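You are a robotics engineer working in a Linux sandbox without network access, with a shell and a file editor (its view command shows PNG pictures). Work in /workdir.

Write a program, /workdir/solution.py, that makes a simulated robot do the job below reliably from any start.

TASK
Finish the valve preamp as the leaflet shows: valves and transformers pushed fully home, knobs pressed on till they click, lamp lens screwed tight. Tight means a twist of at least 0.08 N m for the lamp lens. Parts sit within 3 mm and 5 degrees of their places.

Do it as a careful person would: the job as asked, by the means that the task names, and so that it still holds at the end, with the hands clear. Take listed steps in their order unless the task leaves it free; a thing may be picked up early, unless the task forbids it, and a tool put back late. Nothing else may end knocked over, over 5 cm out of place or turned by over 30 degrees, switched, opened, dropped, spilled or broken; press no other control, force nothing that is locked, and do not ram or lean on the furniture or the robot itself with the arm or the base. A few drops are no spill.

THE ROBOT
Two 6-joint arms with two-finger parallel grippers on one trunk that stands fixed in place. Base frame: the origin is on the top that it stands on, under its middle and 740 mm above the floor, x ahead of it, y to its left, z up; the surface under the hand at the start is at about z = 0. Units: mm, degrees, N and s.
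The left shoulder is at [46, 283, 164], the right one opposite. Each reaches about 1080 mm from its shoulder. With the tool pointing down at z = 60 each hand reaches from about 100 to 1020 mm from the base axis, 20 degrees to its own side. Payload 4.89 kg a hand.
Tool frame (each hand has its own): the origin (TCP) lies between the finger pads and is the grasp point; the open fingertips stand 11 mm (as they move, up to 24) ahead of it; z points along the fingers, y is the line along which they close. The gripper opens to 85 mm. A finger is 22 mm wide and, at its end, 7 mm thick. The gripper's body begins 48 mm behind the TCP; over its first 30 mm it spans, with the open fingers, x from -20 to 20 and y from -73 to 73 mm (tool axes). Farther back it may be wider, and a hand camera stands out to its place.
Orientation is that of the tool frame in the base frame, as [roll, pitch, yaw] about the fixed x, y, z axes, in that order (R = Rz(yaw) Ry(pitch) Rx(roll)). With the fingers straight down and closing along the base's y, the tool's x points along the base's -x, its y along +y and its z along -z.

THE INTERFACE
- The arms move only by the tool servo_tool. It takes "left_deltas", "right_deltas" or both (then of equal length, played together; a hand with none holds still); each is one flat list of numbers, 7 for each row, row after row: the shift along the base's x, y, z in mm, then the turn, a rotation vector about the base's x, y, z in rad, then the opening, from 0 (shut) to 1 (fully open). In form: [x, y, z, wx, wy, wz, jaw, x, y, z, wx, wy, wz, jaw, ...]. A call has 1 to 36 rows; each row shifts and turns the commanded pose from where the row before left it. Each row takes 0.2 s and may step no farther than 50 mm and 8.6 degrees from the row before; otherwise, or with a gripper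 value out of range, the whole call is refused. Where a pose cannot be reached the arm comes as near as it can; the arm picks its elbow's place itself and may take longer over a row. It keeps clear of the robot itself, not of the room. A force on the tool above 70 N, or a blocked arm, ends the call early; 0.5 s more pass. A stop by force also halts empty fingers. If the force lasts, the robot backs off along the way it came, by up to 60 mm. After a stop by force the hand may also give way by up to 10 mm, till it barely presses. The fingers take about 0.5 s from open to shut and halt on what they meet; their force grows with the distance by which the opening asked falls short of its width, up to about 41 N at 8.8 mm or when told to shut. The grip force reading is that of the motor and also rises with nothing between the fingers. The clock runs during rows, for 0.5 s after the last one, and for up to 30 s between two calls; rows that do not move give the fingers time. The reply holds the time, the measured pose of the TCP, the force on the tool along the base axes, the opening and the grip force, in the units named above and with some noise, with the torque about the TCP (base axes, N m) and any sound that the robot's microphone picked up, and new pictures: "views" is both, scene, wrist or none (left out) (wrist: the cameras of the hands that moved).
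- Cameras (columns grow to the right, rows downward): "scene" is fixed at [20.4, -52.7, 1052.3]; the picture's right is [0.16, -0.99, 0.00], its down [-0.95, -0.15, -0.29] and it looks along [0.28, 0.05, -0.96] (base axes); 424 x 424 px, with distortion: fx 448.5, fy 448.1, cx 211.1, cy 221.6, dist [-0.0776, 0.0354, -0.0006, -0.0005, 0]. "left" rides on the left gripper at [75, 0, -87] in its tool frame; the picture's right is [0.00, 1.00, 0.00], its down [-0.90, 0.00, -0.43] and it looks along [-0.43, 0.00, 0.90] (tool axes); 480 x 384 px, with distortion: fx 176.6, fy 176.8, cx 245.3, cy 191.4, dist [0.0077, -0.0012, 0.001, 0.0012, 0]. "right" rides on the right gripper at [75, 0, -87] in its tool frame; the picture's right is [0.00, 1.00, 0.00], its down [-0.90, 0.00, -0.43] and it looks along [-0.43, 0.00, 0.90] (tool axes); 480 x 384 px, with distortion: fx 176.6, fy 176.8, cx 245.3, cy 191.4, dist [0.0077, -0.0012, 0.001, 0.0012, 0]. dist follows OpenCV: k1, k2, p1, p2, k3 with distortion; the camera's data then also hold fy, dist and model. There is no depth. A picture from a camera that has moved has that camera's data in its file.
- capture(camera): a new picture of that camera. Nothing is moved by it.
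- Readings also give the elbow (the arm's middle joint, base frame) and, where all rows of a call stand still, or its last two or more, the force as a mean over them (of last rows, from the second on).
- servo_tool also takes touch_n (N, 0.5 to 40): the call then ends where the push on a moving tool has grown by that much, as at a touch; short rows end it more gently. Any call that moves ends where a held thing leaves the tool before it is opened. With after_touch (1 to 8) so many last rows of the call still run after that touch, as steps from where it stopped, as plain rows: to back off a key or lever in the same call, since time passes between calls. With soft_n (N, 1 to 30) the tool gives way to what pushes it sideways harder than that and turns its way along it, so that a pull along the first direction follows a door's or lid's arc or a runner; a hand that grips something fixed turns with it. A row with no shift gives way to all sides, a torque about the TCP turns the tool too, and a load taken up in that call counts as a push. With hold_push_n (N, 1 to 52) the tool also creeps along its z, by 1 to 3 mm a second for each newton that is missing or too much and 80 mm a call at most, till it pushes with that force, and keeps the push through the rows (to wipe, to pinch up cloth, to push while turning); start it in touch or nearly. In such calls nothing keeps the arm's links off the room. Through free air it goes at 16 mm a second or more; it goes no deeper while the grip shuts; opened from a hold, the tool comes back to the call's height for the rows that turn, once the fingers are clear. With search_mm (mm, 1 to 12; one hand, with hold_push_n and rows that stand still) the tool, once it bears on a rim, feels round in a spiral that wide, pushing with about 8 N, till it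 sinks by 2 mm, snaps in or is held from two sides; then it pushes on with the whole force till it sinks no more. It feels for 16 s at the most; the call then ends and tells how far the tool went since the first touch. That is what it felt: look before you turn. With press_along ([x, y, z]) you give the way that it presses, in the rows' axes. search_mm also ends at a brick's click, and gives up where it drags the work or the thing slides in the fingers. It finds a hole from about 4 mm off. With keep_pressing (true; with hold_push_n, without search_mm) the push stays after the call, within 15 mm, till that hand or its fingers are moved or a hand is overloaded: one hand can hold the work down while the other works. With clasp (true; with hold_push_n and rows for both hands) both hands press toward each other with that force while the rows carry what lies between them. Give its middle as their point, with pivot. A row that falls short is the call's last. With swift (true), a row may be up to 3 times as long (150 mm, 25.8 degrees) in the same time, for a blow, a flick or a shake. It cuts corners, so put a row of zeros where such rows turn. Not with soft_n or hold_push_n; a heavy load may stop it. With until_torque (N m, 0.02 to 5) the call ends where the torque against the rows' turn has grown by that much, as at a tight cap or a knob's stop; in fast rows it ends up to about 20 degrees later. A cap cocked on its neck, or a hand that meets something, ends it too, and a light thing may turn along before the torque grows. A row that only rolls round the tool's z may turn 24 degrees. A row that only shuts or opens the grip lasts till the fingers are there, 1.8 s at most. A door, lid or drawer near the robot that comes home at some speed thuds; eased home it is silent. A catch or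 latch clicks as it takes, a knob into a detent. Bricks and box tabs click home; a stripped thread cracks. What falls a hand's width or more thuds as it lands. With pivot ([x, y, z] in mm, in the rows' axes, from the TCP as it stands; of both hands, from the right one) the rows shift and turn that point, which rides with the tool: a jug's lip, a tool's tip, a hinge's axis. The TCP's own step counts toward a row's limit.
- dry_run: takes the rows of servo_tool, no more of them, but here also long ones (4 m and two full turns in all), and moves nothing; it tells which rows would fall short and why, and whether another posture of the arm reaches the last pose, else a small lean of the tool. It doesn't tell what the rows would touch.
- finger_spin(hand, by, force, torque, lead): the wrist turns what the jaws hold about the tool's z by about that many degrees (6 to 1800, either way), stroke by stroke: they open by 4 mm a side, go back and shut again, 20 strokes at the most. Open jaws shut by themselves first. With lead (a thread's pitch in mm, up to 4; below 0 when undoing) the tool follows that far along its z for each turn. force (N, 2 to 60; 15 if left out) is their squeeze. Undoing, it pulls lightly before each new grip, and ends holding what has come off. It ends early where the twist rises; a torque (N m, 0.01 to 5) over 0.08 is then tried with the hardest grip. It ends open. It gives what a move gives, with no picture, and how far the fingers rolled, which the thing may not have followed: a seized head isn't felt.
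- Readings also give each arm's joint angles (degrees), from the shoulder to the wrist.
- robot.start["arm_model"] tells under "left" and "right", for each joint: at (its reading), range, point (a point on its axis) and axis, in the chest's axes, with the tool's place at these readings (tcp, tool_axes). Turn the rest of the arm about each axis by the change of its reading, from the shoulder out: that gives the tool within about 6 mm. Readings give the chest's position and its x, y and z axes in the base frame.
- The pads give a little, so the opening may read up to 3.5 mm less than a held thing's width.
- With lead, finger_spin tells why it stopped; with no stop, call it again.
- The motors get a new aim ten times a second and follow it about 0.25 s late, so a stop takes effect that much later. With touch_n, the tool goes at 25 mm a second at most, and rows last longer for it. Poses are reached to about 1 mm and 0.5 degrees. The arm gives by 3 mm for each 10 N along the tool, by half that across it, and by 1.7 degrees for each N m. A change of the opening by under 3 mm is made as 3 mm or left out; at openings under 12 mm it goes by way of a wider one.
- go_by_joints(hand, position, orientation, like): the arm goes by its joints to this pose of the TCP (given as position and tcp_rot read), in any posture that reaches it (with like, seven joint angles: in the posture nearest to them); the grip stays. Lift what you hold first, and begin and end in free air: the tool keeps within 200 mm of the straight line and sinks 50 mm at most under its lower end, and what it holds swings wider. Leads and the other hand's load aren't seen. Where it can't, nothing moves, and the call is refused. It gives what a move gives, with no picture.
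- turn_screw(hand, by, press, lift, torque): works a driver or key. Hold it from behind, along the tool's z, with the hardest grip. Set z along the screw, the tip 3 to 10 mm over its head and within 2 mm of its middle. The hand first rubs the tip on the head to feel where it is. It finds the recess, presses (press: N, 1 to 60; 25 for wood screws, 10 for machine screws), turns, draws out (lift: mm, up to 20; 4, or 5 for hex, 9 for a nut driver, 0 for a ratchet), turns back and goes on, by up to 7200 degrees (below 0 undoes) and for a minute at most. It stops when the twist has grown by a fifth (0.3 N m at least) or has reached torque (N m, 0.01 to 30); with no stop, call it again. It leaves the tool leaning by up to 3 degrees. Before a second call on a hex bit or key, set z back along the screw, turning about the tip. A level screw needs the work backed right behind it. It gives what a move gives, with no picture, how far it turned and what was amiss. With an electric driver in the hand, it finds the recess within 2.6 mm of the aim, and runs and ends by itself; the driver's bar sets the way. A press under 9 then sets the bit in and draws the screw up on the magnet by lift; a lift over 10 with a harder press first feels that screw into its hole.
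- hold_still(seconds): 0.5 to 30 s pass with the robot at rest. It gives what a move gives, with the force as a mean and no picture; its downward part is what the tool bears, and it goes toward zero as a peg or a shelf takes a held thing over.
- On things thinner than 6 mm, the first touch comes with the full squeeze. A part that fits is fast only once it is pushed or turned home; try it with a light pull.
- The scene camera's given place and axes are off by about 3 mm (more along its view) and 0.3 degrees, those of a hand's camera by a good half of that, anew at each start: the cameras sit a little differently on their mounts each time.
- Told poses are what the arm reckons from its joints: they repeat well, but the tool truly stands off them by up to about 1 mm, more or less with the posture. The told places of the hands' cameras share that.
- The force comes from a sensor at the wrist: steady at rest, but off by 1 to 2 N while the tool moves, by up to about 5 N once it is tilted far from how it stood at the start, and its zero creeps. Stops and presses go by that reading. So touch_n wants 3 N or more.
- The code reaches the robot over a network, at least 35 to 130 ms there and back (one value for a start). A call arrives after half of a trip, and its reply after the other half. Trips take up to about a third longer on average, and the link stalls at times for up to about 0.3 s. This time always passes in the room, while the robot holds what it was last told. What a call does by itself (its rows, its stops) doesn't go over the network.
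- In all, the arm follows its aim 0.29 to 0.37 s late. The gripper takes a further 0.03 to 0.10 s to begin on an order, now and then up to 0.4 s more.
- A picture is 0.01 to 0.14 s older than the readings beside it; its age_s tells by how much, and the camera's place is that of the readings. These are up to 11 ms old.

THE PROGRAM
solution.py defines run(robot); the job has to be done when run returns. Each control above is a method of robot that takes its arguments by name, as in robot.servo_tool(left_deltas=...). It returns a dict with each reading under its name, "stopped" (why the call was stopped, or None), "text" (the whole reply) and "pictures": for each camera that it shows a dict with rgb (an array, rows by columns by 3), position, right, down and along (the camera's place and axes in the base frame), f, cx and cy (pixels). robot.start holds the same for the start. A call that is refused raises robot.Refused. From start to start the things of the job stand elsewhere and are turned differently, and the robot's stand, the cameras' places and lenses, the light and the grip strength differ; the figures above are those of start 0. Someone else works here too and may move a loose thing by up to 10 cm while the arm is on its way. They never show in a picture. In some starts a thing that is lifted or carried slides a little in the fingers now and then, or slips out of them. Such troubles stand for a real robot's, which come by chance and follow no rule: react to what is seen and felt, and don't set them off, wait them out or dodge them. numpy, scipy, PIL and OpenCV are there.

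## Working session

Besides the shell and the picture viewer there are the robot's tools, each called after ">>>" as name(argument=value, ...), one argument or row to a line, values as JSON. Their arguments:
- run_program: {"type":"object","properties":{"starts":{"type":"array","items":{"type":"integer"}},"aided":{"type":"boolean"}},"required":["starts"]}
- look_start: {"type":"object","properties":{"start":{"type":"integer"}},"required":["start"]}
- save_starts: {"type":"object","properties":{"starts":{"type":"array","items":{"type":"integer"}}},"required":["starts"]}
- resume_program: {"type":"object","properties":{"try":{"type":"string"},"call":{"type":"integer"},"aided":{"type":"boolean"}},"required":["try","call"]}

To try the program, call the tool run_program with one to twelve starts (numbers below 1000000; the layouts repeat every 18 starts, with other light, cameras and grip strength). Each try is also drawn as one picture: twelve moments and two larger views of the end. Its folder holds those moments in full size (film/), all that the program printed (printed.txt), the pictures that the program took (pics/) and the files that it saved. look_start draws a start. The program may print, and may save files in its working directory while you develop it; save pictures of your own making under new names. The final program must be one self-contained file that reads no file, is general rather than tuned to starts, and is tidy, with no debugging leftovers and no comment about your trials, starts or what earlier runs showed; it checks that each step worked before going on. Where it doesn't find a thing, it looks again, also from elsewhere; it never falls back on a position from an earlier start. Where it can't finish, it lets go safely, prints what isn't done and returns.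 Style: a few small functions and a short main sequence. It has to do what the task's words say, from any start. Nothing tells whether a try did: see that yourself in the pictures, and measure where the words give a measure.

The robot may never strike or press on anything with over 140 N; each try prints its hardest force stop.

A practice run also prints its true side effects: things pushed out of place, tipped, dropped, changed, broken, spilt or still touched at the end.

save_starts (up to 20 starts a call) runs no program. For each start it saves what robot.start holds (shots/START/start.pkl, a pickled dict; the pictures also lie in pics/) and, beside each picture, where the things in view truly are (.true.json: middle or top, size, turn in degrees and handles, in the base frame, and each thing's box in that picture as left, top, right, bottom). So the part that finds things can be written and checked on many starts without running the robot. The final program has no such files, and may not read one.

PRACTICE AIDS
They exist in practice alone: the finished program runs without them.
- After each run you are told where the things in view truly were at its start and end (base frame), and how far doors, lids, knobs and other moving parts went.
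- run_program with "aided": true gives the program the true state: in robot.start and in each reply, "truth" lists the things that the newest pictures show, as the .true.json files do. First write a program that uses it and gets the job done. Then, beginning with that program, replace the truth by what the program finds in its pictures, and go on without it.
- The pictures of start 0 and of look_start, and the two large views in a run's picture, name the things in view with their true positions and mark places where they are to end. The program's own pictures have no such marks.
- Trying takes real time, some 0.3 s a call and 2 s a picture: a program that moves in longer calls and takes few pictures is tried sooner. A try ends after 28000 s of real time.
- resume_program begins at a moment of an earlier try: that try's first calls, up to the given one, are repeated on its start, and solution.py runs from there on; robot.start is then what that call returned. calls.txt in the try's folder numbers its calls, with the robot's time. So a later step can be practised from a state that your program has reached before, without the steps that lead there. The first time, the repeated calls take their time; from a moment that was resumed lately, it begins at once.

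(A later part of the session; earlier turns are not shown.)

>>> run_program(
  starts=[93,94,95,97,98,99,101,106,92,103],
  aided=true,
)

```text
start 93: the program ran to its end; ended at 2509 s after 1307 calls; force stops 0; side effects: none; picture: runs/041_start93/film.png
truly, at the start (base frame, mm): tall glass valve middle [328.0, -41.0, 40.0], turned -39.0 degrees; short glass valve middle [284.0, -164.0, 19.0], turned -170.0 degrees; short glass valve middle [431.0, 27.0, 16.0], turned 74.0 degrees; transformer module middle [491.0, 40.0, 17.0], turned 105.0 degrees; metal valve middle [280.0, -23.0, 20.0], turned -171.0 degrees; metal valve middle [127.0, -78.0, 16.0], turned -95.0 degrees; transformer module middle [465.0, -155.0, 40.0], turned -90.0 degrees; control knob middle [160.0, -175.0, 10.0], turned 157.0 degrees; control knob middle [149.0, -232.0, 10.0], turned 76.0 degrees; control knob middle [616.0, -166.0, 10.0], turned -90.0 degrees; lamp lens middle [530.0, -223.0, 10.0], turned -127.0 degrees; tweeter middle [470.0, -275.0, 12.0], turned -90.0 degrees; leaflet middle [628.0, 90.0, 133.0], turned -90.0 degrees; felt block middle [470.0, -365.0, 13.0], turned -90.0 degrees; woofer middle [380.0, -275.0, 19.0], turned -90.0 degrees; leaflet middle [634.0, -500.0, 133.0], turned -90.0 degrees
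truly, at the end (base frame, mm): tall glass valve middle [362.0, 512.0, 20.0], turned -141.0 degrees; short glass valve middle [284.0, -164.0, 19.0], turned -170.0 degrees; short glass valve middle [431.0, 27.0, 16.0], turned 74.0 degrees; transformer module middle [160.0, 41.0, 17.0], turned -28.0 degrees; metal valve middle [280.0, -23.0, 20.0], turned -171.0 degrees; metal valve middle [127.0, -78.0, 16.0], turned -95.0 degrees; transformer module middle [465.0, -155.0, 40.0], turned -90.0 degrees; control knob middle [160.0, -175.0, 10.0], turned 157.0 degrees; control knob middle [149.0, -232.0, 10.0], turned 76.0 degrees; control knob middle [616.0, -166.0, 10.0], turned -90.0 degrees; lamp lens middle [530.0, -223.0, 10.0], turned -127.0 degrees; leaflet middle [634.0, -500.0, 133.0], turned -90.0 degrees; speaker cabinet middle [341.0, -500.0, 50.0], turned -90.0 degrees; felt block middle [470.0, -365.0, 13.0], turned -90.0 degrees; crossover board middle [380.0, -365.0, 14.0], turned -90.0 degrees; baffle board middle [390.0, -670.0, 27.0], turned -90.0 degrees
Setback: the tall glass valve was dropped on purpose
Setback: the left arm was stopped: stopped in row 8 (left hand): the held thing left the tool; the commanded pose is now the measured one
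Setback: the tall glass valve did not come into the left hand
Setback: there is no way to get at a tall glass valve
Setback: there is no way to get at a tall glass valve
Setback: the tall glass valve was not under the fingertips
Setback: there is no way to get at a tall glass valve
Setback: the tall glass valve is not where it was
Setback: there is no way to get at a tall glass valve
Setback: there is no way to get at a tall glass valve
Setback: there is no way to get at a tall glass valve
Setback: there is no way to get at a tall glass valve
Setback: there is no way to get at a tall glass valve
Setback: there is no way to get at a tall glass valve
Not done: tall glass valve (RECTIFIER), short glass valve (DRIVER), short glass valve (OUTPUT), metal valve (GAIN A), metal valve (GAIN B), red transformer (MIC IN), blue transformer (LINE OUT), knob (first shaft), knob (second shaft), knob (third shaft), lamp lens (POWER)

start 94: the program ran to its end; ended at 8328 s after 4125 calls; force stops 0; side effects: none; picture: runs/041_start94/film.png
truly, at the start (base frame, mm): tall glass valve middle [491.0, 29.0, 20.0], turned 85.0 degrees; short glass valve middle [264.0, -43.0, 19.0], turned 78.0 degrees; short glass valve middle [124.0, -16.0, 15.0], turned 90.0 degrees; transformer module middle [514.0, -110.0, 17.0], turned 91.0 degrees; metal valve middle [314.0, 29.0, 15.0], turned 107.0 degrees; metal valve middle [569.0, -213.0, 15.0], turned 0.0 degrees; transformer module middle [160.0, -183.0, 17.0], turned 143.0 degrees; control knob middle [251.0, 9.0, 13.0], turned 39.0 degrees; control knob middle [203.0, -61.0, 10.0], turned 88.0 degrees; control knob middle [136.0, 152.0, 10.0], turned 180.0 degrees; lamp lens middle [299.0, -228.0, 10.0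], turned -90.0 degrees; leaflet middle [634.0, 90.0, 133.0], turned -90.0 degrees; felt block middle [470.0, -365.0, 13.0], turned -90.0 degrees; tweeter middle [470.0, -275.0, 12.0], turned -90.0 degrees; leaflet middle [634.0, -500.0, 133.0], turned -90.0 degrees; woofer middle [380.0, -275.0, 19.0], turned -90.0 degrees
truly, at the end (base frame, mm): tall glass valve middle [405.0, 235.0, 94.0], turned -179.0 degrees; short glass valve middle [405.0, 168.0, 80.0], turned -180.0 degrees; short glass valve middle [405.0, 101.0, 80.0], turned 135.0 degrees; transformer module middle [342.0, 309.0, 67.0], turned -135.0 degrees; metal valve middle [342.0, 170.0, 71.0], turned -180.0 degrees; metal valve middle [342.0, 240.0, 71.0], turned 90.0 degrees; transformer module middle [342.0, 101.0, 72.0], turned -135.0 degrees; control knob middle [290.0, 309.0, 65.0], turned -78.0 degrees; control knob middle [290.0, 240.0, 65.0], turned -20.0 degrees; control knob middle [160.0, -20.0, 12.0], turned -142.0 degrees; lamp lens middle [299.0, -228.0, 10.0], turned -90.0 degrees; leaflet middle [634.0, -500.0, 133.0], turned -90.0 degrees; speaker cabinet middle [341.0, -500.0, 50.0], turned -90.0 degrees; felt block middle [470.0, -365.0, 13.0], turned -90.0 degrees; crossover board middle [380.0, -365.0, 14.0], turned -90.0 degrees; baffle board middle [390.0, -670.0, 27.0], turned -90.0 degrees
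Setback: the knob was dropped on purpose
Setback: the knob was dropped on purpose
Setback: the knob was dropped on purpose
Setback: the knob was dropped on purpose
Setback: the knob did not come into the right hand
Setback: the knob was dropped on purpose
Setback: the knob was dropped on purpose
Setback: the knob was dropped on purpose
Setback: the knob was dropped on purpose
Setback: the knob is not where it was
Setback: the knob was dropped on purpose
Setback: the knob was dropped on purpose
Setback: the knob was dropped on purpose
Setback: the knob did not come into the right hand
Setback: the knob was dropped on purpose
Setback: the knob was dropped on purpose
Setback: there is no way to get at a knob
Setback: the knob is not where it was
Setback: there is no way to get at a knob
Setback: the knob is not where it was
Setback: the knob is not where it was
Setback: the knob did not come into the right hand
Setback: the knob is not where it was
Setback: there is no way to get at a knob
Setback: the knob is not where it was
Setback: the knob is not where it was
Setback: the knob is not where it was
Setback: the knob is not where it was
Setback: the knob is not where it was
Setback: the knob is not where it was
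Not done: knob (third shaft), lamp lens (POWER)

start 95: the program ran to its end; ended at 4477 s after 2407 calls; force stops 0; side effects: none; picture: runs/041_start95/film.png
truly, at the start (base frame, mm): tall glass valve middle [415.0, -45.0, 62.0], turned -90.0 degrees; short glass valve middle [215.0, -176.0, 16.0], turned -44.0 degrees; transformer module middle [80.0, 90.0, 17.0], turned -153.0 degrees; metal valve middle [311.0, -169.0, 16.0], turned -84.0 degrees; metal valve middle [125.0, -179.0, 16.0], turned 55.0 degrees; transformer module middle [382.0, -166.0, 17.0], turned -174.0 degrees; control knob middle [495.0, -127.0, 10.0], turned -120.0 degrees; control knob middle [225.0, 15.0, 14.0], turned -173.0 degrees; lamp lens middle [114.0, -2.0, 10.0], turned 39.0 degrees; leaflet middle [583.0, 140.0, 133.0], turned -90.0 degrees; leaflet middle [584.0, -450.0, 133.0], turned -90.0 degrees; felt block middle [420.0, -315.0, 13.0], turned -90.0 degrees; preamp chassis middle [300.0, 255.0, 52.0], turned -90.0 degrees; tweeter middle [420.0, -225.0, 12.0], turned -90.0 degrees; crossover board middle [330.0, -315.0, 14.0], turned -90.0 degrees; valve rack middle [320.0, -45.0, 10.0], turned -90.0 degrees
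truly, at the end (base frame, mm): tall glass valve middle [355.0, 285.0, 94.0], turned 91.0 degrees; short glass valve middle [355.0, 151.0, 80.0], turned -135.0 degrees; short glass valve middle [355.0, 218.0, 80.0], turned 179.0 degrees; transformer module middle [292.0, 359.0, 67.0], turned -134.0 degrees; metal valve middle [292.0, 220.0, 71.0], turned -45.0 degrees; metal valve middle [292.0, 290.0, 71.0], turned -90.0 degrees; transformer module middle [292.0, 151.0, 72.0], turned -180.0 degrees; control knob middle [240.0, 290.0, 65.0], turned 103.0 degrees; control knob middle [240.0, 359.0, 65.0], turned 135.0 degrees; control knob middle [133.0, 362.0, 10.0], turned 103.0 degrees; lamp lens middle [114.0, -2.0, 10.0], turned 39.0 degrees; leaflet middle [584.0, -450.0, 133.0], turned -90.0 degrees; speaker cabinet middle [291.0, -450.0, 50.0], turned -90.0 degrees; baffle board middle [340.0, -620.0, 27.0], turned -90.0 degrees; felt block middle [420.0, -315.0, 13.0], turned -90.0 degrees; baffle rest middle [319.0, -620.0, 11.0], turned -90.0 degrees
Setback: the red transformer was dropped on purpose
Setback: the knob was dropped on purpose
Setback: the knob was dropped on purpose
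Setback: the left arm can't bring the knob to its place
Setback: the knob was dropped on purpose
Setback: there is no way to get at a knob
Setback: there is no way to get at a knob
Setback: there is no way to get at a knob
Setback: there is no way to get at a knob
Setback: there is no way to get at a knob
Setback: there is no way to get at a knob
Setback: there is no way to get at a knob
Setback: there is no way to get at a knob
Setback: there is no way to get at a knob
Setback: there is no way to get at a knob
Setback: there is no way to get at a knob
Setback: there is no way to get at a knob
Setback: there is no way to get at a knob
Setback: there is no way to get at a knob
Not done: knob (third shaft), lamp lens (POWER)

start 97: the program ran to its end; ended at 6100 s after 3104 calls; force stops 0; side effects: pre lens is still touched; picture: runs/041_start97/film.png
truly, at the start (base frame, mm): tall glass valve middle [465.0, -95.0, 62.0], turned -90.0 degrees; short glass valve middle [461.0, 53.0, 15.0], turned -22.0 degrees; short glass valve middle [520.0, 27.0, 15.0], turned 8.0 degrees; transformer module middle [327.0, 24.0, 17.0], turned -1.0 degrees; metal valve middle [465.0, -35.0, 39.0], turned -90.0 degrees; metal valve middle [403.0, -155.0, 39.0], turned -90.0 degrees; transformer module middle [162.0, -100.0, 17.0], turned 57.0 degrees; control knob middle [269.0, -69.0, 14.0], turned -170.0 degrees; control knob middle [204.0, -186.0, 10.0], turned 64.0 degrees; control knob middle [541.0, -166.0, 10.0], turned 95.0 degrees; lamp lens middle [483.0, 129.0, 10.0], turned 3.0 degrees; leaflet middle [634.0, 90.0, 133.0], turned -90.0 degrees; tweeter middle [470.0, -275.0, 12.0], turned -90.0 degrees; leaflet middle [634.0, -500.0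, 133.0], turned -90.0 degrees; felt block middle [470.0, -365.0, 13.0], turned -90.0 degrees; preamp chassis middle [350.0, 205.0, 52.0], turned -90.0 degrees
truly, at the end (base frame, mm): tall glass valve middle [405.0, 235.0, 94.0], turned 91.0 degrees; short glass valve middle [405.0, 168.0, 80.0], turned -135.0 degrees; short glass valve middle [405.0, 101.0, 80.0], turned -90.0 degrees; transformer module middle [342.0, 309.0, 67.0], turned -45.0 degrees; metal valve middle [342.0, 170.0, 71.0], turned 45.0 degrees; metal valve middle [342.0, 240.0, 71.0], turned 1.0 degrees; transformer module middle [342.0, 101.0, 72.0], turned -180.0 degrees; control knob middle [290.0, 309.0, 65.0], turned -62.0 degrees; control knob middle [290.0, 240.0, 65.0], turned -146.0 degrees; control knob middle [290.0, 170.0, 65.0], turned 172.0 degrees; lamp lens middle [456.0, -476.0, 281.0], turned 42.0 degrees; leaflet middle [634.0, -500.0, 133.0], turned -90.0 degrees; speaker cabinet middle [341.0, -500.0, 50.0], turned -90.0 degrees; felt block middle [470.0, -365.0, 13.0], turned -90.0 degrees; crossover board middle [380.0, -365.0, 14.0], turned -90.0 degrees; baffle board middle [390.0, -670.0, 27.0], turned -90.0 degrees
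Setback: the red transformer was dropped on purpose
Setback: there is no way to get at a blue transformer
Setback: the knob was dropped on purpose
Setback: the right arm was stopped: stopped in row 3 (right hand): the held thing left the tool; the commanded pose is now the measured one
Setback: the knob was dropped on purpose
Setback: the knob was dropped on purpose
Setback: the knob was dropped on purpose
Setback: the knob was dropped on purpose
Setback: the knob was dropped on purpose
Setback: the knob was dropped on purpose
Setback: the knob was dropped on purpose
Setback: the knob was dropped on purpose
Setback: the knob was dropped on purpose
Setback: the knob seems to have moved
Setback: there is no way to get at a knob
Setback: the knob was dropped on purpose
Setback: the knob was dropped on purpose
Setback: the right arm can't bring the lamp lens to its place
Setback: the right arm can't bring the lamp lens to its place
Setback: the right arm can't bring the lamp lens to its place
Setback: the right arm can't bring the lamp lens to its place
Setback: the right arm can't bring the lamp lens to its place
Setback: the right arm can't bring the lamp lens to its place
Setback: the right arm can't bring the lamp lens to its place
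Setback: the right arm can't bring the lamp lens to its place
Setback: the right arm can't bring the lamp lens to its place
Setback: the right arm can't bring the lamp lens to its place
Setback: the right arm can't bring the lamp lens to its place
Setback: the right arm can't bring the lamp lens to its place
Setback: the right arm can't bring the lamp lens to its place
Setback: the right arm can't bring the lamp lens to its place
Not done: lamp lens (POWER)

start 98: the program ran to its end; ended at 4155 s after 2148 calls; force stops 0; side effects: none; picture: runs/041_start98/film.png
truly, at the start (base frame, mm): tall glass valve middle [630.0, -187.0, 20.0], turned 176.0 degrees; short glass valve middle [464.0, 24.0, 15.0], turned 179.0 degrees; short glass valve middle [128.0, -201.0, 16.0], turned -107.0 degrees; transformer module middle [358.0, 27.0, 17.0], turned 66.0 degrees; metal valve middle [128.0, 91.0, 16.0], turned 23.0 degrees; metal valve middle [285.0, -223.0, 15.0], turned 14.0 degrees; transformer module middle [257.0, -67.0, 21.0], turned 89.0 degrees; control knob middle [126.0, -7.0, 10.0], turned -176.0 degrees; control knob middle [178.0, -73.0, 10.0], turned -161.0 degrees; control knob middle [269.0, -174.0, 14.0], turned -105.0 degrees; lamp lens middle [522.0, -215.0, 10.0], turned -92.0 degrees; leaflet middle [631.0, 111.0, 133.0], turned -90.0 degrees; preamp chassis middle [350.0, 205.0, 52.0], turned -90.0 degrees; leaflet middle [634.0, -500.0, 133.0], turned -90.0 degrees; tweeter middle [470.0, -275.0, 12.0], turned -90.0 degrees; felt block middle [470.0, -365.0, 13.0], turned -90.0 degrees
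truly, at the end (base frame, mm): tall glass valve middle [405.0, 235.0, 94.0], turned -90.0 degrees; short glass valve middle [405.0, 168.0, 80.0], turned 135.0 degrees; short glass valve middle [405.0, 101.0, 80.0], turned -89.0 degrees; transformer module middle [342.0, 309.0, 67.0], turned -90.0 degrees; metal valve middle [342.0, 240.0, 71.0], turned 90.0 degrees; metal valve middle [342.0, 170.0, 71.0], turned -180.0 degrees; transformer module middle [342.0, 101.0, 74.0], turned -45.0 degrees; control knob middle [126.0, -7.0, 10.0], turned -176.0 degrees; control knob middle [178.0, -73.0, 10.0], turned -161.0 degrees; control knob middle [269.0, -174.0, 14.0], turned -105.0 degrees; lamp lens middle [522.0, -215.0, 10.0], turned -92.0 degrees; leaflet middle [634.0, -500.0, 133.0], turned -90.0 degrees; speaker cabinet middle [341.0, -500.0, 50.0], turned -90.0 degrees; felt block middle [470.0, -365.0, 13.0], turned -90.0 degrees; crossover board middle [380.0, -365.0, 14.0], turned -90.0 degrees; baffle board middle [390.0, -670.0, 27.0], turned -90.0 degrees
Setback: the right arm fell short
Setback: the tall glass valve did not find its seat
Setback: the short glass valve was dropped on purpose
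Setback: the blue transformer was dropped on purpose
Setback: the chassis was not found
Setback: the chassis was not found
Setback: the blue transformer is not where it was
Setback: the chassis was not found
Setback: the blue transformer is not where it was
Setback: the blue transformer is not where it was
Setback: the chassis was not found
Setback: the blue transformer is not where it was
Setback: the blue transformer is not where it was
Setback: the chassis was not found
Setback: the blue transformer is not where it was
Setback: the blue transformer is not where it was
Setback: the chassis was not found
Not done: blue transformer (LINE OUT), knob (first shaft), knob (second shaft), knob (third shaft), lamp lens (POWER)

start 99: the program ran to its end; ended at 6322 s after 3084 calls; force stops 0; side effects: none; picture: runs/041_start99/film.png
truly, at the start (base frame, mm): tall glass valve middle [465.0, 5.0, 62.0], turned -90.0 degrees; short glass valve middle [343.0, -124.0, 15.0], turned -111.0 degrees; short glass valve middle [141.0, -42.0, 15.0], turned -176.0 degrees; transformer module middle [96.0, 72.0, 17.0], turned -175.0 degrees; metal valve middle [497.0, 141.0, 16.0], turned 20.0 degrees; metal valve middle [534.0, -65.0, 15.0], turned -106.0 degrees; transformer module middle [524.0, -115.0, 17.0], turned 178.0 degrees; control knob middle [270.0, -19.0, 14.0], turned 122.0 degrees; control knob middle [210.0, -59.0, 10.0], turned 162.0 degrees; control knob middle [232.0, -168.0, 10.0], turned 153.0 degrees; lamp lens middle [439.0, -113.0, 10.0], turned -21.0 degrees; leaflet middle [634.0, 190.0, 133.0], turned -90.0 degrees; leaflet middle [634.0, -400.0, 133.0], turned -90.0 degrees; tweeter middle [470.0, -175.0, 12.0], turned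 -90.0 degrees; felt block middle [470.0, -265.0, 13.0], turned -90.0 degrees; preamp chassis middle [350.0, 305.0, 52.0], turned -90.0 degrees
truly, at the end (base frame, mm): tall glass valve middle [405.0, 335.0, 94.0], turned 91.0 degrees; short glass valve middle [405.0, 201.0, 80.0], turned -180.0 degrees; short glass valve middle [405.0, 268.0, 80.0], turned -44.0 degrees; transformer module middle [342.0, 409.0, 67.0], turned -45.0 degrees; metal valve middle [342.0, 340.0, 71.0], turned 136.0 degrees; metal valve middle [342.0, 270.0, 71.0], turned -180.0 degrees; transformer module middle [342.0, 201.0, 72.0], turned 135.0 degrees; control knob middle [290.0, 409.0, 65.0], turned -163.0 degrees; control knob middle [290.0, 340.0, 65.0], turned 76.0 degrees; control knob middle [290.0, 270.0, 65.0], turned -131.0 degrees; lamp lens middle [290.0, 201.0, 65.0], turned -116.0 degrees; leaflet middle [634.0, -400.0, 133.0], turned -90.0 degrees; baffle board middle [390.0, -570.0, 27.0], turned -90.0 degrees; speaker cabinet middle [341.0, -400.0, 50.0], turned -90.0 degrees; baffle rest middle [369.0, -570.0, 11.0], turned -90.0 degrees; felt block middle [470.0, -265.0, 13.0], turned -90.0 degrees
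Setback: the short glass valve was dropped on purpose
Setback: the metal valve was dropped on purpose
Setback: the red transformer was dropped on purpose
Setback: the right arm was stopped: stopped in row 3 (right hand): the held thing left the tool; the commanded pose is now the measured one
Setback: the knob was dropped on purpose
Setback: the knob was dropped on purpose
Setback: the knob was dropped on purpose
Setback: the knob was dropped on purpose
Setback: the knob was dropped on purpose
Setback: the knob was dropped on purpose
Setback: the knob was dropped on purpose
Setback: the knob was dropped on purpose
Setback: the lamp lens was dropped on purpose
Setback: the lamp lens was dropped on purpose
Setback: the lamp lens was dropped on purpose
Setback: the lamp lens was dropped on purpose
Setback: the lamp lens was dropped on purpose
Setback: the lamp lens was dropped on purpose

start 101: the program ran to its end; ended at 4010 s after 2158 calls; force stops 0; side effects: none; picture: runs/041_start101/film.png
truly, at the start (base frame, mm): tall glass valve middle [71.0, -140.0, 20.0], turned 151.0 degrees; short glass valve middle [281.0, -31.0, 19.0], turned -107.0 degrees; short glass valve middle [352.0, 25.0, 15.0], turned 70.0 degrees; transformer module middle [403.0, -95.0, 35.0], turned -90.0 degrees; metal valve middle [219.0, -224.0, 16.0], turned -35.0 degrees; metal valve middle [559.0, -150.0, 16.0], turned -152.0 degrees; transformer module middle [407.0, -211.0, 17.0], turned 5.0 degrees; control knob middle [164.0, -128.0, 10.0], turned -165.0 degrees; control knob middle [124.0, -25.0, 10.0], turned -121.0 degrees; control knob middle [263.0, -97.0, 14.0], turned -147.0 degrees; lamp lens middle [481.0, 29.0, 10.0], turned -155.0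 degrees; felt block middle [470.0, -365.0, 13.0], turned -90.0 degrees; tweeter middle [470.0, -275.0, 12.0], turned -90.0 degrees; leaflet middle [634.0, -500.0, 133.0], turned -90.0 degrees; crossover board middle [380.0, -365.0, 14.0], turned -90.0 degrees; woofer middle [380.0, -275.0, 19.0], turned -90.0 degrees
truly, at the end (base frame, mm): tall glass valve middle [405.0, 235.0, 94.0], turned -134.0 degrees; short glass valve middle [405.0, 168.0, 80.0], turned 135.0 degrees; short glass valve middle [405.0, 101.0, 80.0], turned 135.0 degrees; transformer module middle [403.0, -95.0, 35.0], turned -90.0 degrees; metal valve middle [327.0, 97.0, 68.0], turned -129.0 degrees; metal valve middle [342.0, 240.0, 71.0], turned -90.0 degrees; transformer module middle [407.0, -211.0, 17.0], turned 5.0 degrees; control knob middle [164.0, -128.0, 10.0], turned -165.0 degrees; control knob middle [124.0, -25.0, 10.0], turned -121.0 degrees; control knob middle [263.0, -97.0, 14.0], turned -147.0 degrees; lamp lens middle [481.0, 29.0, 10.0], turned -155.0 degrees; leaflet middle [634.0, -500.0, 133.0], turned -90.0 degrees; speaker cabinet middle [341.0, -500.0, 50.0], turned -90.0 degrees; felt block middle [470.0, -365.0, 13.0], turned -90.0 degrees; crossover board middle [380.0, -365.0, 14.0], turned -90.0 degrees; baffle board middle [390.0, -670.0, 27.0], turned -90.0 degrees
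Setback: the short glass valve was dropped on purpose
Setback: the short glass valve was dropped on purpose
Setback: the metal valve was dropped on purpose
Setback: the metal valve seems to have moved
Setback: the metal valve was dropped on purpose
Setback: there is no way to get at a metal valve
Setback: there is no way to get at a metal valve
Setback: there is no way to get at a metal valve
Setback: there is no way to get at a metal valve
Setback: there is no way to get at a metal valve
Setback: there is no way to get at a metal valve
Setback: there is no way to get at a metal valve
Setback: there is no way to get at a metal valve
Setback: there is no way to get at a metal valve
Setback: the metal valve is not where it was
Setback: there is no way to get at a metal valve
Setback: there is no way to get at a metal valve
Setback: there is no way to get at a metal valve
Setback: there is no way to get at a metal valve
Not done: metal valve (GAIN B), red transformer (MIC IN), blue transformer (LINE OUT), knob (first shaft), knob (second shaft), knob (third shaft), lamp lens (POWER)

start 106: the program ran to its end; ended at 6271 s after 2839 calls; force stops 0; side effects: none; picture: runs/041_start106/film.png
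truly, at the start (base frame, mm): tall glass valve middle [554.0, -160.0, 20.0], turned -57.0 degrees; short glass valve middle [284.0, 45.0, 19.0], turned 90.0 degrees; short glass valve middle [194.0, 117.0, 15.0], turned 99.0 degrees; transformer module middle [497.0, 107.0, 17.0], turned 160.0 degrees; metal valve middle [116.0, -95.0, 15.0], turned 114.0 degrees; metal valve middle [433.0, -200.0, 15.0], turned 131.0 degrees; transformer module middle [98.0, 85.0, 17.0], turned -3.0 degrees; control knob middle [377.0, 63.0, 10.0], turned 36.0 degrees; control knob middle [252.0, -31.0, 14.0], turned -173.0 degrees; control knob middle [244.0, -249.0, 10.0], turned -32.0 degrees; lamp lens middle [186.0, -88.0, 10.0], turned -173.0 degrees; tweeter middle [471.0, -226.0, 12.0], turned -87.0 degrees; leaflet middle [634.0, 140.0, 133.0], turned -90.0 degrees; woofer middle [380.0, -225.0, 19.0], turned -90.0 degrees; valve rack middle [370.0, -45.0, 10.0], turned -90.0 degrees; felt block middle [470.0, -315.0, 13.0], turned -90.0 degrees
truly, at the end (base frame, mm): tall glass valve middle [405.0, 285.0, 94.0], turned 89.0 degrees; short glass valve middle [405.0, 218.0, 80.0], turned -180.0 degrees; short glass valve middle [405.0, 151.0, 80.0], turned 135.0 degrees; transformer module middle [342.0, 359.0, 67.0], turned -91.0 degrees; metal valve middle [342.0, 290.0, 71.0], turned 90.0 degrees; metal valve middle [342.0, 220.0, 71.0], turned -180.0 degrees; transformer module middle [342.0, 151.0, 72.0], turned 135.0 degrees; control knob middle [290.0, 290.0, 65.0], turned 110.0 degrees; control knob middle [290.0, 359.0, 65.0], turned -26.0 degrees; control knob middle [290.0, 220.0, 65.0], turned -142.0 degrees; lamp lens middle [290.0, 151.0, 65.0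], turned -20.0 degrees; leaflet middle [634.0, -450.0, 133.0], turned -90.0 degrees; speaker cabinet middle [341.0, -450.0, 50.0], turned -90.0 degrees; baffle board middle [390.0, -620.0, 27.0], turned -90.0 degrees; felt block middle [470.0, -315.0, 13.0], turned -90.0 degrees; baffle rest middle [369.0, -620.0, 11.0], turned -90.0 degrees
Setback: the metal valve did not come into the right hand
Setback: the red transformer was dropped on purpose
Setback: the blue transformer was dropped on purpose
Setback: the knob slipped out of the right hand
Setback: the knob was dropped on purpose
Setback: the knob was dropped on purpose
Setback: the knob was dropped on purpose
Setback: the knob was dropped on purpose
Setback: there is no way to get at a knob
Setback: the knob was dropped on purpose
Setback: the knob is not where it was
Setback: there is no way to get at a knob
Setback: the knob is not where it was
Setback: the knob is not where it was
Setback: there is no way to get at a knob
Setback: the knob was dropped on purpose
Setback: the knob did not come into the right hand
Setback: the knob seems to have moved
Setback: the knob did not click home

start 92: the program ran to its end; ended at 4969 s after 2533 calls; force stops 0; side effects: none; picture: runs/041_start92/film.png
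truly, at the start (base frame, mm): tall glass valve middle [415.0, -45.0, 62.0], turned -90.0 degrees; short glass valve middle [110.0, -191.0, 16.0], turned 76.0 degrees; short glass valve middle [308.0, 76.0, 16.0], turned 72.0 degrees; transformer module middle [217.0, 76.0, 17.0], turned 112.0 degrees; metal valve middle [535.0, -162.0, 16.0], turned 14.0 degrees; metal valve middle [166.0, -192.0, 16.0], turned 41.0 degrees; transformer module middle [327.0, -165.0, 17.0], turned -98.0 degrees; control knob middle [430.0, 143.0, 10.0], turned -112.0 degrees; control knob middle [60.0, 71.0, 10.0], turned -22.0 degrees; control knob middle [434.0, 65.0, 10.0], turned 132.0 degrees; lamp lens middle [217.0, 0.0, 14.0], turned -167.0 degrees; tweeter middle [420.0, -225.0, 12.0], turned -90.0 degrees; leaflet middle [570.0, 170.0, 133.0], turned -90.0 degrees; felt block middle [420.0, -315.0, 13.0], turned -90.0 degrees; woofer middle [330.0, -225.0, 19.0], turned -90.0 degrees; leaflet middle [584.0, -450.0, 133.0], turned -90.0 degrees
truly, at the end (base frame, mm): tall glass valve middle [355.0, 285.0, 94.0], turned 91.0 degrees; short glass valve middle [355.0, 218.0, 80.0], turned 0.0 degrees; short glass valve middle [355.0, 151.0, 80.0], turned 135.0 degrees; transformer module middle [292.0, 359.0, 67.0], turned 135.0 degrees; metal valve middle [292.0, 290.0, 71.0], turned -90.0 degrees; metal valve middle [292.0, 220.0, 71.0], turned -135.0 degrees; transformer module middle [292.0, 151.0, 72.0], turned 135.0 degrees; control knob middle [240.0, 220.0, 65.0], turned 118.0 degrees; control knob middle [240.0, 290.0, 65.0], turned -172.0 degrees; control knob middle [240.0, 359.0, 65.0], turned 30.0 degrees; lamp lens middle [240.0, 151.0, 65.0], turned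 -167.0 degrees; leaflet middle [584.0, -450.0, 133.0], turned -90.0 degrees; speaker cabinet middle [291.0, -450.0, 50.0], turned -90.0 degrees; baffle board middle [340.0, -620.0, 27.0], turned -90.0 degrees; felt block middle [420.0, -315.0, 13.0], turned -90.0 degrees; baffle rest middle [319.0, -620.0, 11.0], turned -90.0 degrees
Setback: the short glass valve was dropped on purpose
Setback: the metal valve was dropped on purpose
Setback: the metal valve was dropped on purpose
Setback: the metal valve was dropped on purpose
Setback: the knob was dropped on purpose
Setback: the knob was dropped on purpose
Setback: the knob was dropped on purpose
Setback: the knob was dropped on purpose
Setback: the lamp lens was dropped on purpose
Setback: the lamp lens was dropped on purpose
Setback: there is no way to get at a lamp lens
Setback: there is no way to get at a lamp lens

start 103: the program ran to its end; ended at 3482 s after 1690 calls; force stops 0; side effects: none; picture: runs/041_start103/film.png
truly, at the start (base frame, mm): tall glass valve middle [465.0, -95.0, 62.0], turned -90.0 degrees; short glass valve middle [341.0, -95.0, 48.0], turned -90.0 degrees; short glass valve middle [250.0, -64.0, 19.0], turned 81.0 degrees; transformer module middle [486.0, 25.0, 17.0], turned -180.0 degrees; metal valve middle [433.0, -257.0, 15.0], turned 8.0 degrees; metal valve middle [372.0, -218.0, 15.0], turned -90.0 degrees; transformer module middle [565.0, -214.0, 17.0], turned 98.0 degrees; control knob middle [129.0, 102.0, 10.0], turned 125.0 degrees; control knob middle [163.0, -243.0, 10.0], turned 92.0 degrees; lamp lens middle [485.0, -212.0, 10.0], turned -53.0 degrees; leaflet middle [634.0, -500.0, 133.0], turned -90.0 degrees; leaflet middle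 [632.0, 84.0, 133.0], turned -89.0 degrees; felt block middle [470.0, -365.0, 13.0], turned -90.0 degrees; tweeter middle [470.0, -275.0, 12.0], turned -90.0 degrees; crossover board middle [380.0, -365.0, 14.0], turned -90.0 degrees; woofer middle [380.0, -275.0, 19.0], turned -90.0 degrees
truly, at the end (base frame, mm): tall glass valve middle [405.0, 235.0, 94.0], turned 91.0 degrees; short glass valve middle [405.0, 168.0, 80.0], turned 90.0 degrees; short glass valve middle [405.0, 101.0, 80.0], turned 180.0 degrees; transformer module middle [342.0, 309.0, 67.0], turned 0.0 degrees; metal valve middle [342.0, 170.0, 71.0], turned 45.0 degrees; transformer module middle [342.0, 101.0, 72.0], turned 135.0 degrees; control knob middle [290.0, 240.0, 65.0], turned -132.0 degrees; control knob middle [290.0, 309.0, 65.0], turned 96.0 degrees; control knob middle [290.0, 170.0, 65.0], turned 154.0 degrees; leaflet middle [634.0, -500.0, 133.0], turned -90.0 degrees; speaker cabinet middle [341.0, -500.0, 50.0], turned -90.0 degrees; felt block middle [470.0, -365.0, 13.0], turned -90.0 degrees; crossover board middle [380.0, -365.0, 14.0], turned -90.0 degrees; baffle board middle [390.0, -670.0, 27.0], turned -90.0 degrees; thumb nut middle [285.0, -390.0, 7.0], turned 90.0 degrees; tweeter middle [470.0, -275.0, 12.0], turned -90.0 degrees
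Setback: the short glass valve was dropped on purpose
Setback: the metal valve did not come into the right hand
Setback: the metal valve was dropped on purpose
Setback: the red transformer was dropped on purpose
Setback: the knob was dropped on purpose
Setback: the knob was dropped on purpose
```

```bash
cd /workdir; wc -l src/*.py; cat src/00_head.py src/10_arm.py
```

```text
   54 src/00_head.py
  189 src/10_arm.py
  126 src/20_view.py
   95 src/30_chassis.py
  226 src/40_shapes.py
  174 src/50_bench.py
  256 src/60_plans.py
  262 src/70_world.py
   92 src/75_ways.py
  236 src/80_work.py
   37 src/90_main.py
 1747 total
"""Finish the valve preamp: plug in the valves and transformers, press on the knobs, screw in the lens.

The wrist cameras are calibrated on the chassis's sockets and then survey the bench. Each part is
found by fitting its shape to the pictures, picked up where the fingers have room, passed to the
other hand if it has to be set upright, and pushed home by feel. Units: mm, degrees, N.
"""
import itertools
from contextlib import suppress
from dataclasses import dataclass, replace
from functools import cache, cached_property, lru_cache

import cv2
import numpy as np
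from scipy.optimize import least_squares
from scipy.spatial.transform import Rotation

X, Y, Z = np.eye(3)
SIDES = (X, Y, -X, -Y)


class Setback(Exception):
    """A step did not work out; the caller may look again and retry."""


class Mishap(Setback):
    """Something went wrong with a part at the fingers, so that it may have toppled."""

    def __init__(self, kind, what):
        super().__init__(f"the {kind.name} {what}")
        self.kind = kind


def unit(v):
    return v / np.linalg.norm(v, axis=-1, keepdims=True)


def turn(axis, degrees):
    return Rotation.from_rotvec(np.radians(degrees) * unit(axis)).as_matrix()


def heading(degrees):
    return np.stack([np.cos(np.radians(degrees)), np.sin(np.radians(degrees)), 0 * degrees], -1)


def angle(a, b):
    return np.degrees(np.arccos(np.clip(unit(a) @ unit(b), -1, 1)))


def frame(z, y):
    """Tool axes with the fingers pointing along z and closing as nearly as possible along y."""
    x = unit(np.cross(y, z))
    return np.stack([x, np.cross(z, x), z], -1)


# ---------------------------------------------------------------- the arms

FULL_OPENING = 85.0
TOOL_LENGTH, WRIST_LINK, SIDE_OFFSET, UPPER_ARM, FOREARM = 242.0, 100.0, 134.0, 425.0, 392.0
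CAMERA_MOUNT, CAMERA_SIGHT = np.array([75.0, 0.0, -87.0]), np.array([-0.43, 0.0, 0.903])
REST = {"left": 480 * heading(140.0),       # this turns the left shoulder away from the chassis
        "right": 400 * heading(-8.0)}       # farther round, the right shoulder would swing low over the bench
SIDELONG = np.array([(-0.12, 0.42, 0.9), (-0.12, -0.42, 0.9)])      # lines of sight past the hand's own shadow


def tip_reach(opening):
    """How far the fingertips stand ahead of the TCP at this opening."""
    return np.sqrt(57.5 ** 2 - (opening / 2 - 5.7) ** 2) - 33


def hand_pieces(opening):
    """The gripper as stacks of rectangles (z, x from, x to, y from, y to) in the tool frame."""
    pad, tip = opening / 2, tip_reach(opening)
    finger = np.array([(tip, -11, 11, pad, pad + 7), (tip - 5.5, -11, 11, pad, pad + 7.5),
                       (tip - 7, -11, 11, pad, pad + 13.5), (tip - 35, -11, 11, pad, pad + 14),
                       (tip - 42, -14, 14, pad, pad + 21), (tip - 49, -16, 16, pad, pad + 31),
                       (-70, -20, 20, 0, max(66, pad + 27)), (-95, -20, 20, 0, 68)])
    palm = np.array([(-48, -20, 20, -22, 22), (-78, -32, 32, -40, 40)])
    body = np.array([(-78, -42, 42, -42, 42), (-190, -42, 42, -42, 42)])
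    camera = np.array([(-68, 30, 105, -28, 28), (-130, 30, 105, -28, 28)])
    return finger, finger * (1, 1, 1, -1, -1), palm, body, camera


def corners(piece):
    return piece[:, [[1, 3, 0], [2, 3, 0], [2, 4, 0], [1, 4, 0]]].astype(float)


def along_line(points, spacing):
    """The polyline through the points (first axis), cut into steps no longer than the spacing."""
    steps = [np.linspace(a, b, int(np.linalg.norm(b - a, axis=-1).max() / spacing) + 1, endpoint=False)
             for a, b in zip(points, points[1:])]
    return np.concatenate(steps + [points[-1:]])


@cache
def hand_points(opening):
    """Points on the gripper's surface, densest near the fingertips."""
    pieces = [along_line(corners(piece), 6) for piece in hand_pieces(opening)]
    rings = [ring for piece in pieces for k, ring in enumerate(piece) if ring[0, 2] > -45 or k % 3 == 0]
    rings += [share * front + (1 - share) * front.mean(0) for front, *_ in pieces[2:] for share in (0.2, 0.6)]
    return np.concatenate([along_line(ring[[0, 1, 2, 3, 0]], 5 if ring[0, 2] > -45 else 14) for ring in rings])


class Arm:
    """One arm: its readings, its kinematics and its plain moves."""

    def __init__(self, robot, side):
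        self.robot, self.side, self.sign = robot, side, 1 if side == "left" else -1
        self.base = np.add(robot.start["chest position"], robot.start["arm_model"][side]["point"][0])
        self.offset = np.zeros(3)        # from this arm's reckoning to the common frame
        self.hand_eye = np.zeros(6)      # how its camera sits on the mount
        self.table_colour = None         # how the table looks to that camera
        self.held = None                 # the part in its fingers, in the tool frame
        self.shunned = None              # points along the other arm's upper arm when that is at rest
        self.trail = []                  # the routes that it has taken since it was at rest
        self.barred = set()              # poses at which the robot was found to be in its own way
        rest = np.r_[(self.base + REST[side])[:2], 300]
        self.rest = rest, self.rolled(rest, -Z, 0)
        self.note(robot.start)
        self.opening = min(self.width, FULL_OPENING)

    def note(self, reply):
        self.p = np.array(reply[self.side + "_position"]) + self.offset
        self.R = Rotation.from_euler("xyz", reply[self.side + "_tcp_rot"], degrees=True).as_matrix()
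        self.force = np.array(reply[self.side + "_contact_force"])
        self.width = reply[self.side + "_width"]
        return reply

    def shift_reckoning(self, by):
        self.offset, self.p = self.offset + by, self.p + by

    def wrist_axes(self, p, z):
        """The normal of the arm's plane and the axis of its fifth joint, for a tool at p along z."""
        v = p - TOOL_LENGTH * z - self.base
        lean = np.arcsin(np.minimum(1, SIDE_OFFSET / np.hypot(v[..., 0], v[..., 1])))
        normal = heading(np.degrees(np.arctan2(v[..., 1], v[..., 0]) + self.sign * lean) + 90)
        return normal, unit(np.cross(z, normal))

    def rolled(self, p, z, roll):
        """Tool axes at p along z with the last joint at this angle."""
        return turn(z, roll) @ frame(z, np.cross(self.wrist_axes(p, z)[1], z))

    def roll(self, p, R):
        x = self.rolled(p, R[:, 2], 0)[:, 0] @ R
        return np.degrees(np.arctan2(-x[1], x[0]))

    def links(self, p, R):
        """Points along the wrist and forearm at this pose, or None if it is out of reach."""
        normal, fifth = self.wrist_axes(p, R[:, 2])
        wrist = p - TOOL_LENGTH * R[:, 2]
        outer = wrist - WRIST_LINK * fifth
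        inner = outer + self.sign * SIDE_OFFSET * normal
        span = np.linalg.norm(inner - self.base)
        if not 150 < span < UPPER_ARM + FOREARM - 8 or abs(self.roll(p, R)) > 168 \
                or np.hypot(*(wrist - self.base)[:2]) < SIDE_OFFSET + 30:
            return None
        lift = np.degrees(np.arccos((UPPER_ARM ** 2 + span ** 2 - FOREARM ** 2) / (2 * UPPER_ARM * span)))
        elbow = self.base + UPPER_ARM * turn(normal, -lift) @ unit(inner - self.base)
        return along_line(np.array([wrist, outer - 45 * fifth, outer, inner, elbow]), 40)

    def upper_arm(self, p, R):
        return np.linspace(self.base, self.links(p, R)[-1], 12) - self.sign * SIDE_OFFSET * self.wrist_axes(p, R[:, 2])[0]

    def swing(self, start, end, step=36):
        """Poses from start to end that go round the arm's base and keep the last joint in its range."""
        def polar(p, R):
            azimuth = np.degrees(np.arctan2(*(p - self.base)[1::-1]))
            return np.r_[azimuth, np.hypot(*(p - self.base)[:2]), p[2], turn(Z, -azimuth) @ R[:, 2], self.roll(p, R)]

        a, b = polar(*start), polar(*end)
        steps = max(np.linalg.norm(end[0] - start[0]), 4.5 * (abs(b[-1] - a[-1]) + angle(a[3:6], b[3:6])), 5 * abs(b[0] - a[0])) / step
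        poses = []
        for azimuth, radius, height, *z, roll in np.linspace(a, b, int(steps) + 2):
            p = np.r_[(self.base + radius * heading(azimuth))[:2], height]
            poses.append((p, self.rolled(p, turn(Z, azimuth) @ unit(np.array(z)), roll)))
        return poses

    def rows(self, poses, step, step_turn):
        """Rows for servo_tool that lead through the poses in steps of at most this size."""
        poses = [(self.p, self.R)] + list(poses)
        legs = [np.r_[q - p, Rotation.from_matrix(S @ R.T).as_rotvec()] for (p, R), (q, S) in zip(poses, poses[1:])]
        counts = [int(max(np.linalg.norm(leg[:3]) / step, np.degrees(np.linalg.norm(leg[3:])) / step_turn)) + 1
                  for leg in legs]
        return [np.r_[leg / n, self.opening / FULL_OPENING] for leg, n in zip(legs, counts) for _ in range(n)]

    def still(self, count):
        return [np.r_[np.zeros(6), self.opening / FULL_OPENING]] * count

    def deltas(self, rows):
        return {self.side + "_deltas": np.ravel(rows).tolist()}

    def servo(self, rows, **options):
        reply = self.note(self.robot.servo_tool(**self.deltas(rows), **options))
        if self.held and self.width < self.held.kind.radius:
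            kind, self.held = self.held.kind, None
            raise Mishap(kind, f"slipped out of the {self.side} hand")
        return reply

    def can_follow(self, poses, then=()):
        """Ask the robot whether it can take this route, with a little to spare at its end, and go on through these poses."""
        p, R = poses[-1]
        rows = self.rows([*poses[::-1][::len(poses) // 18 + 1][::-1], *[(p + 3 * side, R) for side in SIDES], *then], 1000, 90)
        return "every row is in reach" in self.robot.dry_run(**self.deltas(rows))["text"]

    def follow(self, poses, step=45):
        """Move through free air, gently if a part is held, and check that the last pose was reached."""
        rows = (self.rows(poses, min(step, 20), 5) if self.held else self.rows(poses, step, 8.2)) + self.still(1)
        for first in range(0, len(rows), 36):
            reply = self.servo(rows[first:first + 36])
            if reply["stopped"]:
                raise Setback(f"the {self.side} arm was stopped: {reply['stopped']}")
        if np.linalg.norm(self.p - poses[-1][0]) > 8:
            raise Setback(f"the {self.side} arm fell short")

    def shift(self, by, step=20):
        self.follow([(self.p + by, self.R)], step)

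    def back_off(self, by):
        """Rise after a push, which leaves the arm's aim somewhat below the tool."""
        self.servo(self.rows([(self.p + by * Z, self.R)], 15, 5) + self.still(1))

    def settle(self, p, R):
        """Close in on a nearby pose."""
        for _ in range(3):
            if np.linalg.norm(self.p - p) > 0.3 or Rotation.from_matrix(R @ self.R.T).magnitude() > 0.006:
                self.servo(self.rows([(p, R)], 15, 5) + self.still(2))

    def feel(self, p, R, force, step=4, via=()):
        """Move slowly to a pose; tell whether something was touched on the way."""
        rows = self.rows([(q, R) for q in (*via, p)], max(step, np.linalg.norm(p - self.p) / 33), 3)
        touched = bool(self.servo(rows + self.still(1), touch_n=force)["stopped"])
        if not touched and np.linalg.norm(self.p - p) > 5:
            raise Setback(f"the {self.side} arm fell short")
        return touched

    def press(self, force, rows, **options):
        return self.servo(rows, hold_push_n=force, press_along=[0, 0, -1], **options)

    def grip(self, opening):
        self.opening = float(np.clip(opening, 0, FULL_OPENING))
        self.servo(self.still(1))
        return self.servo(self.still(2))
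```

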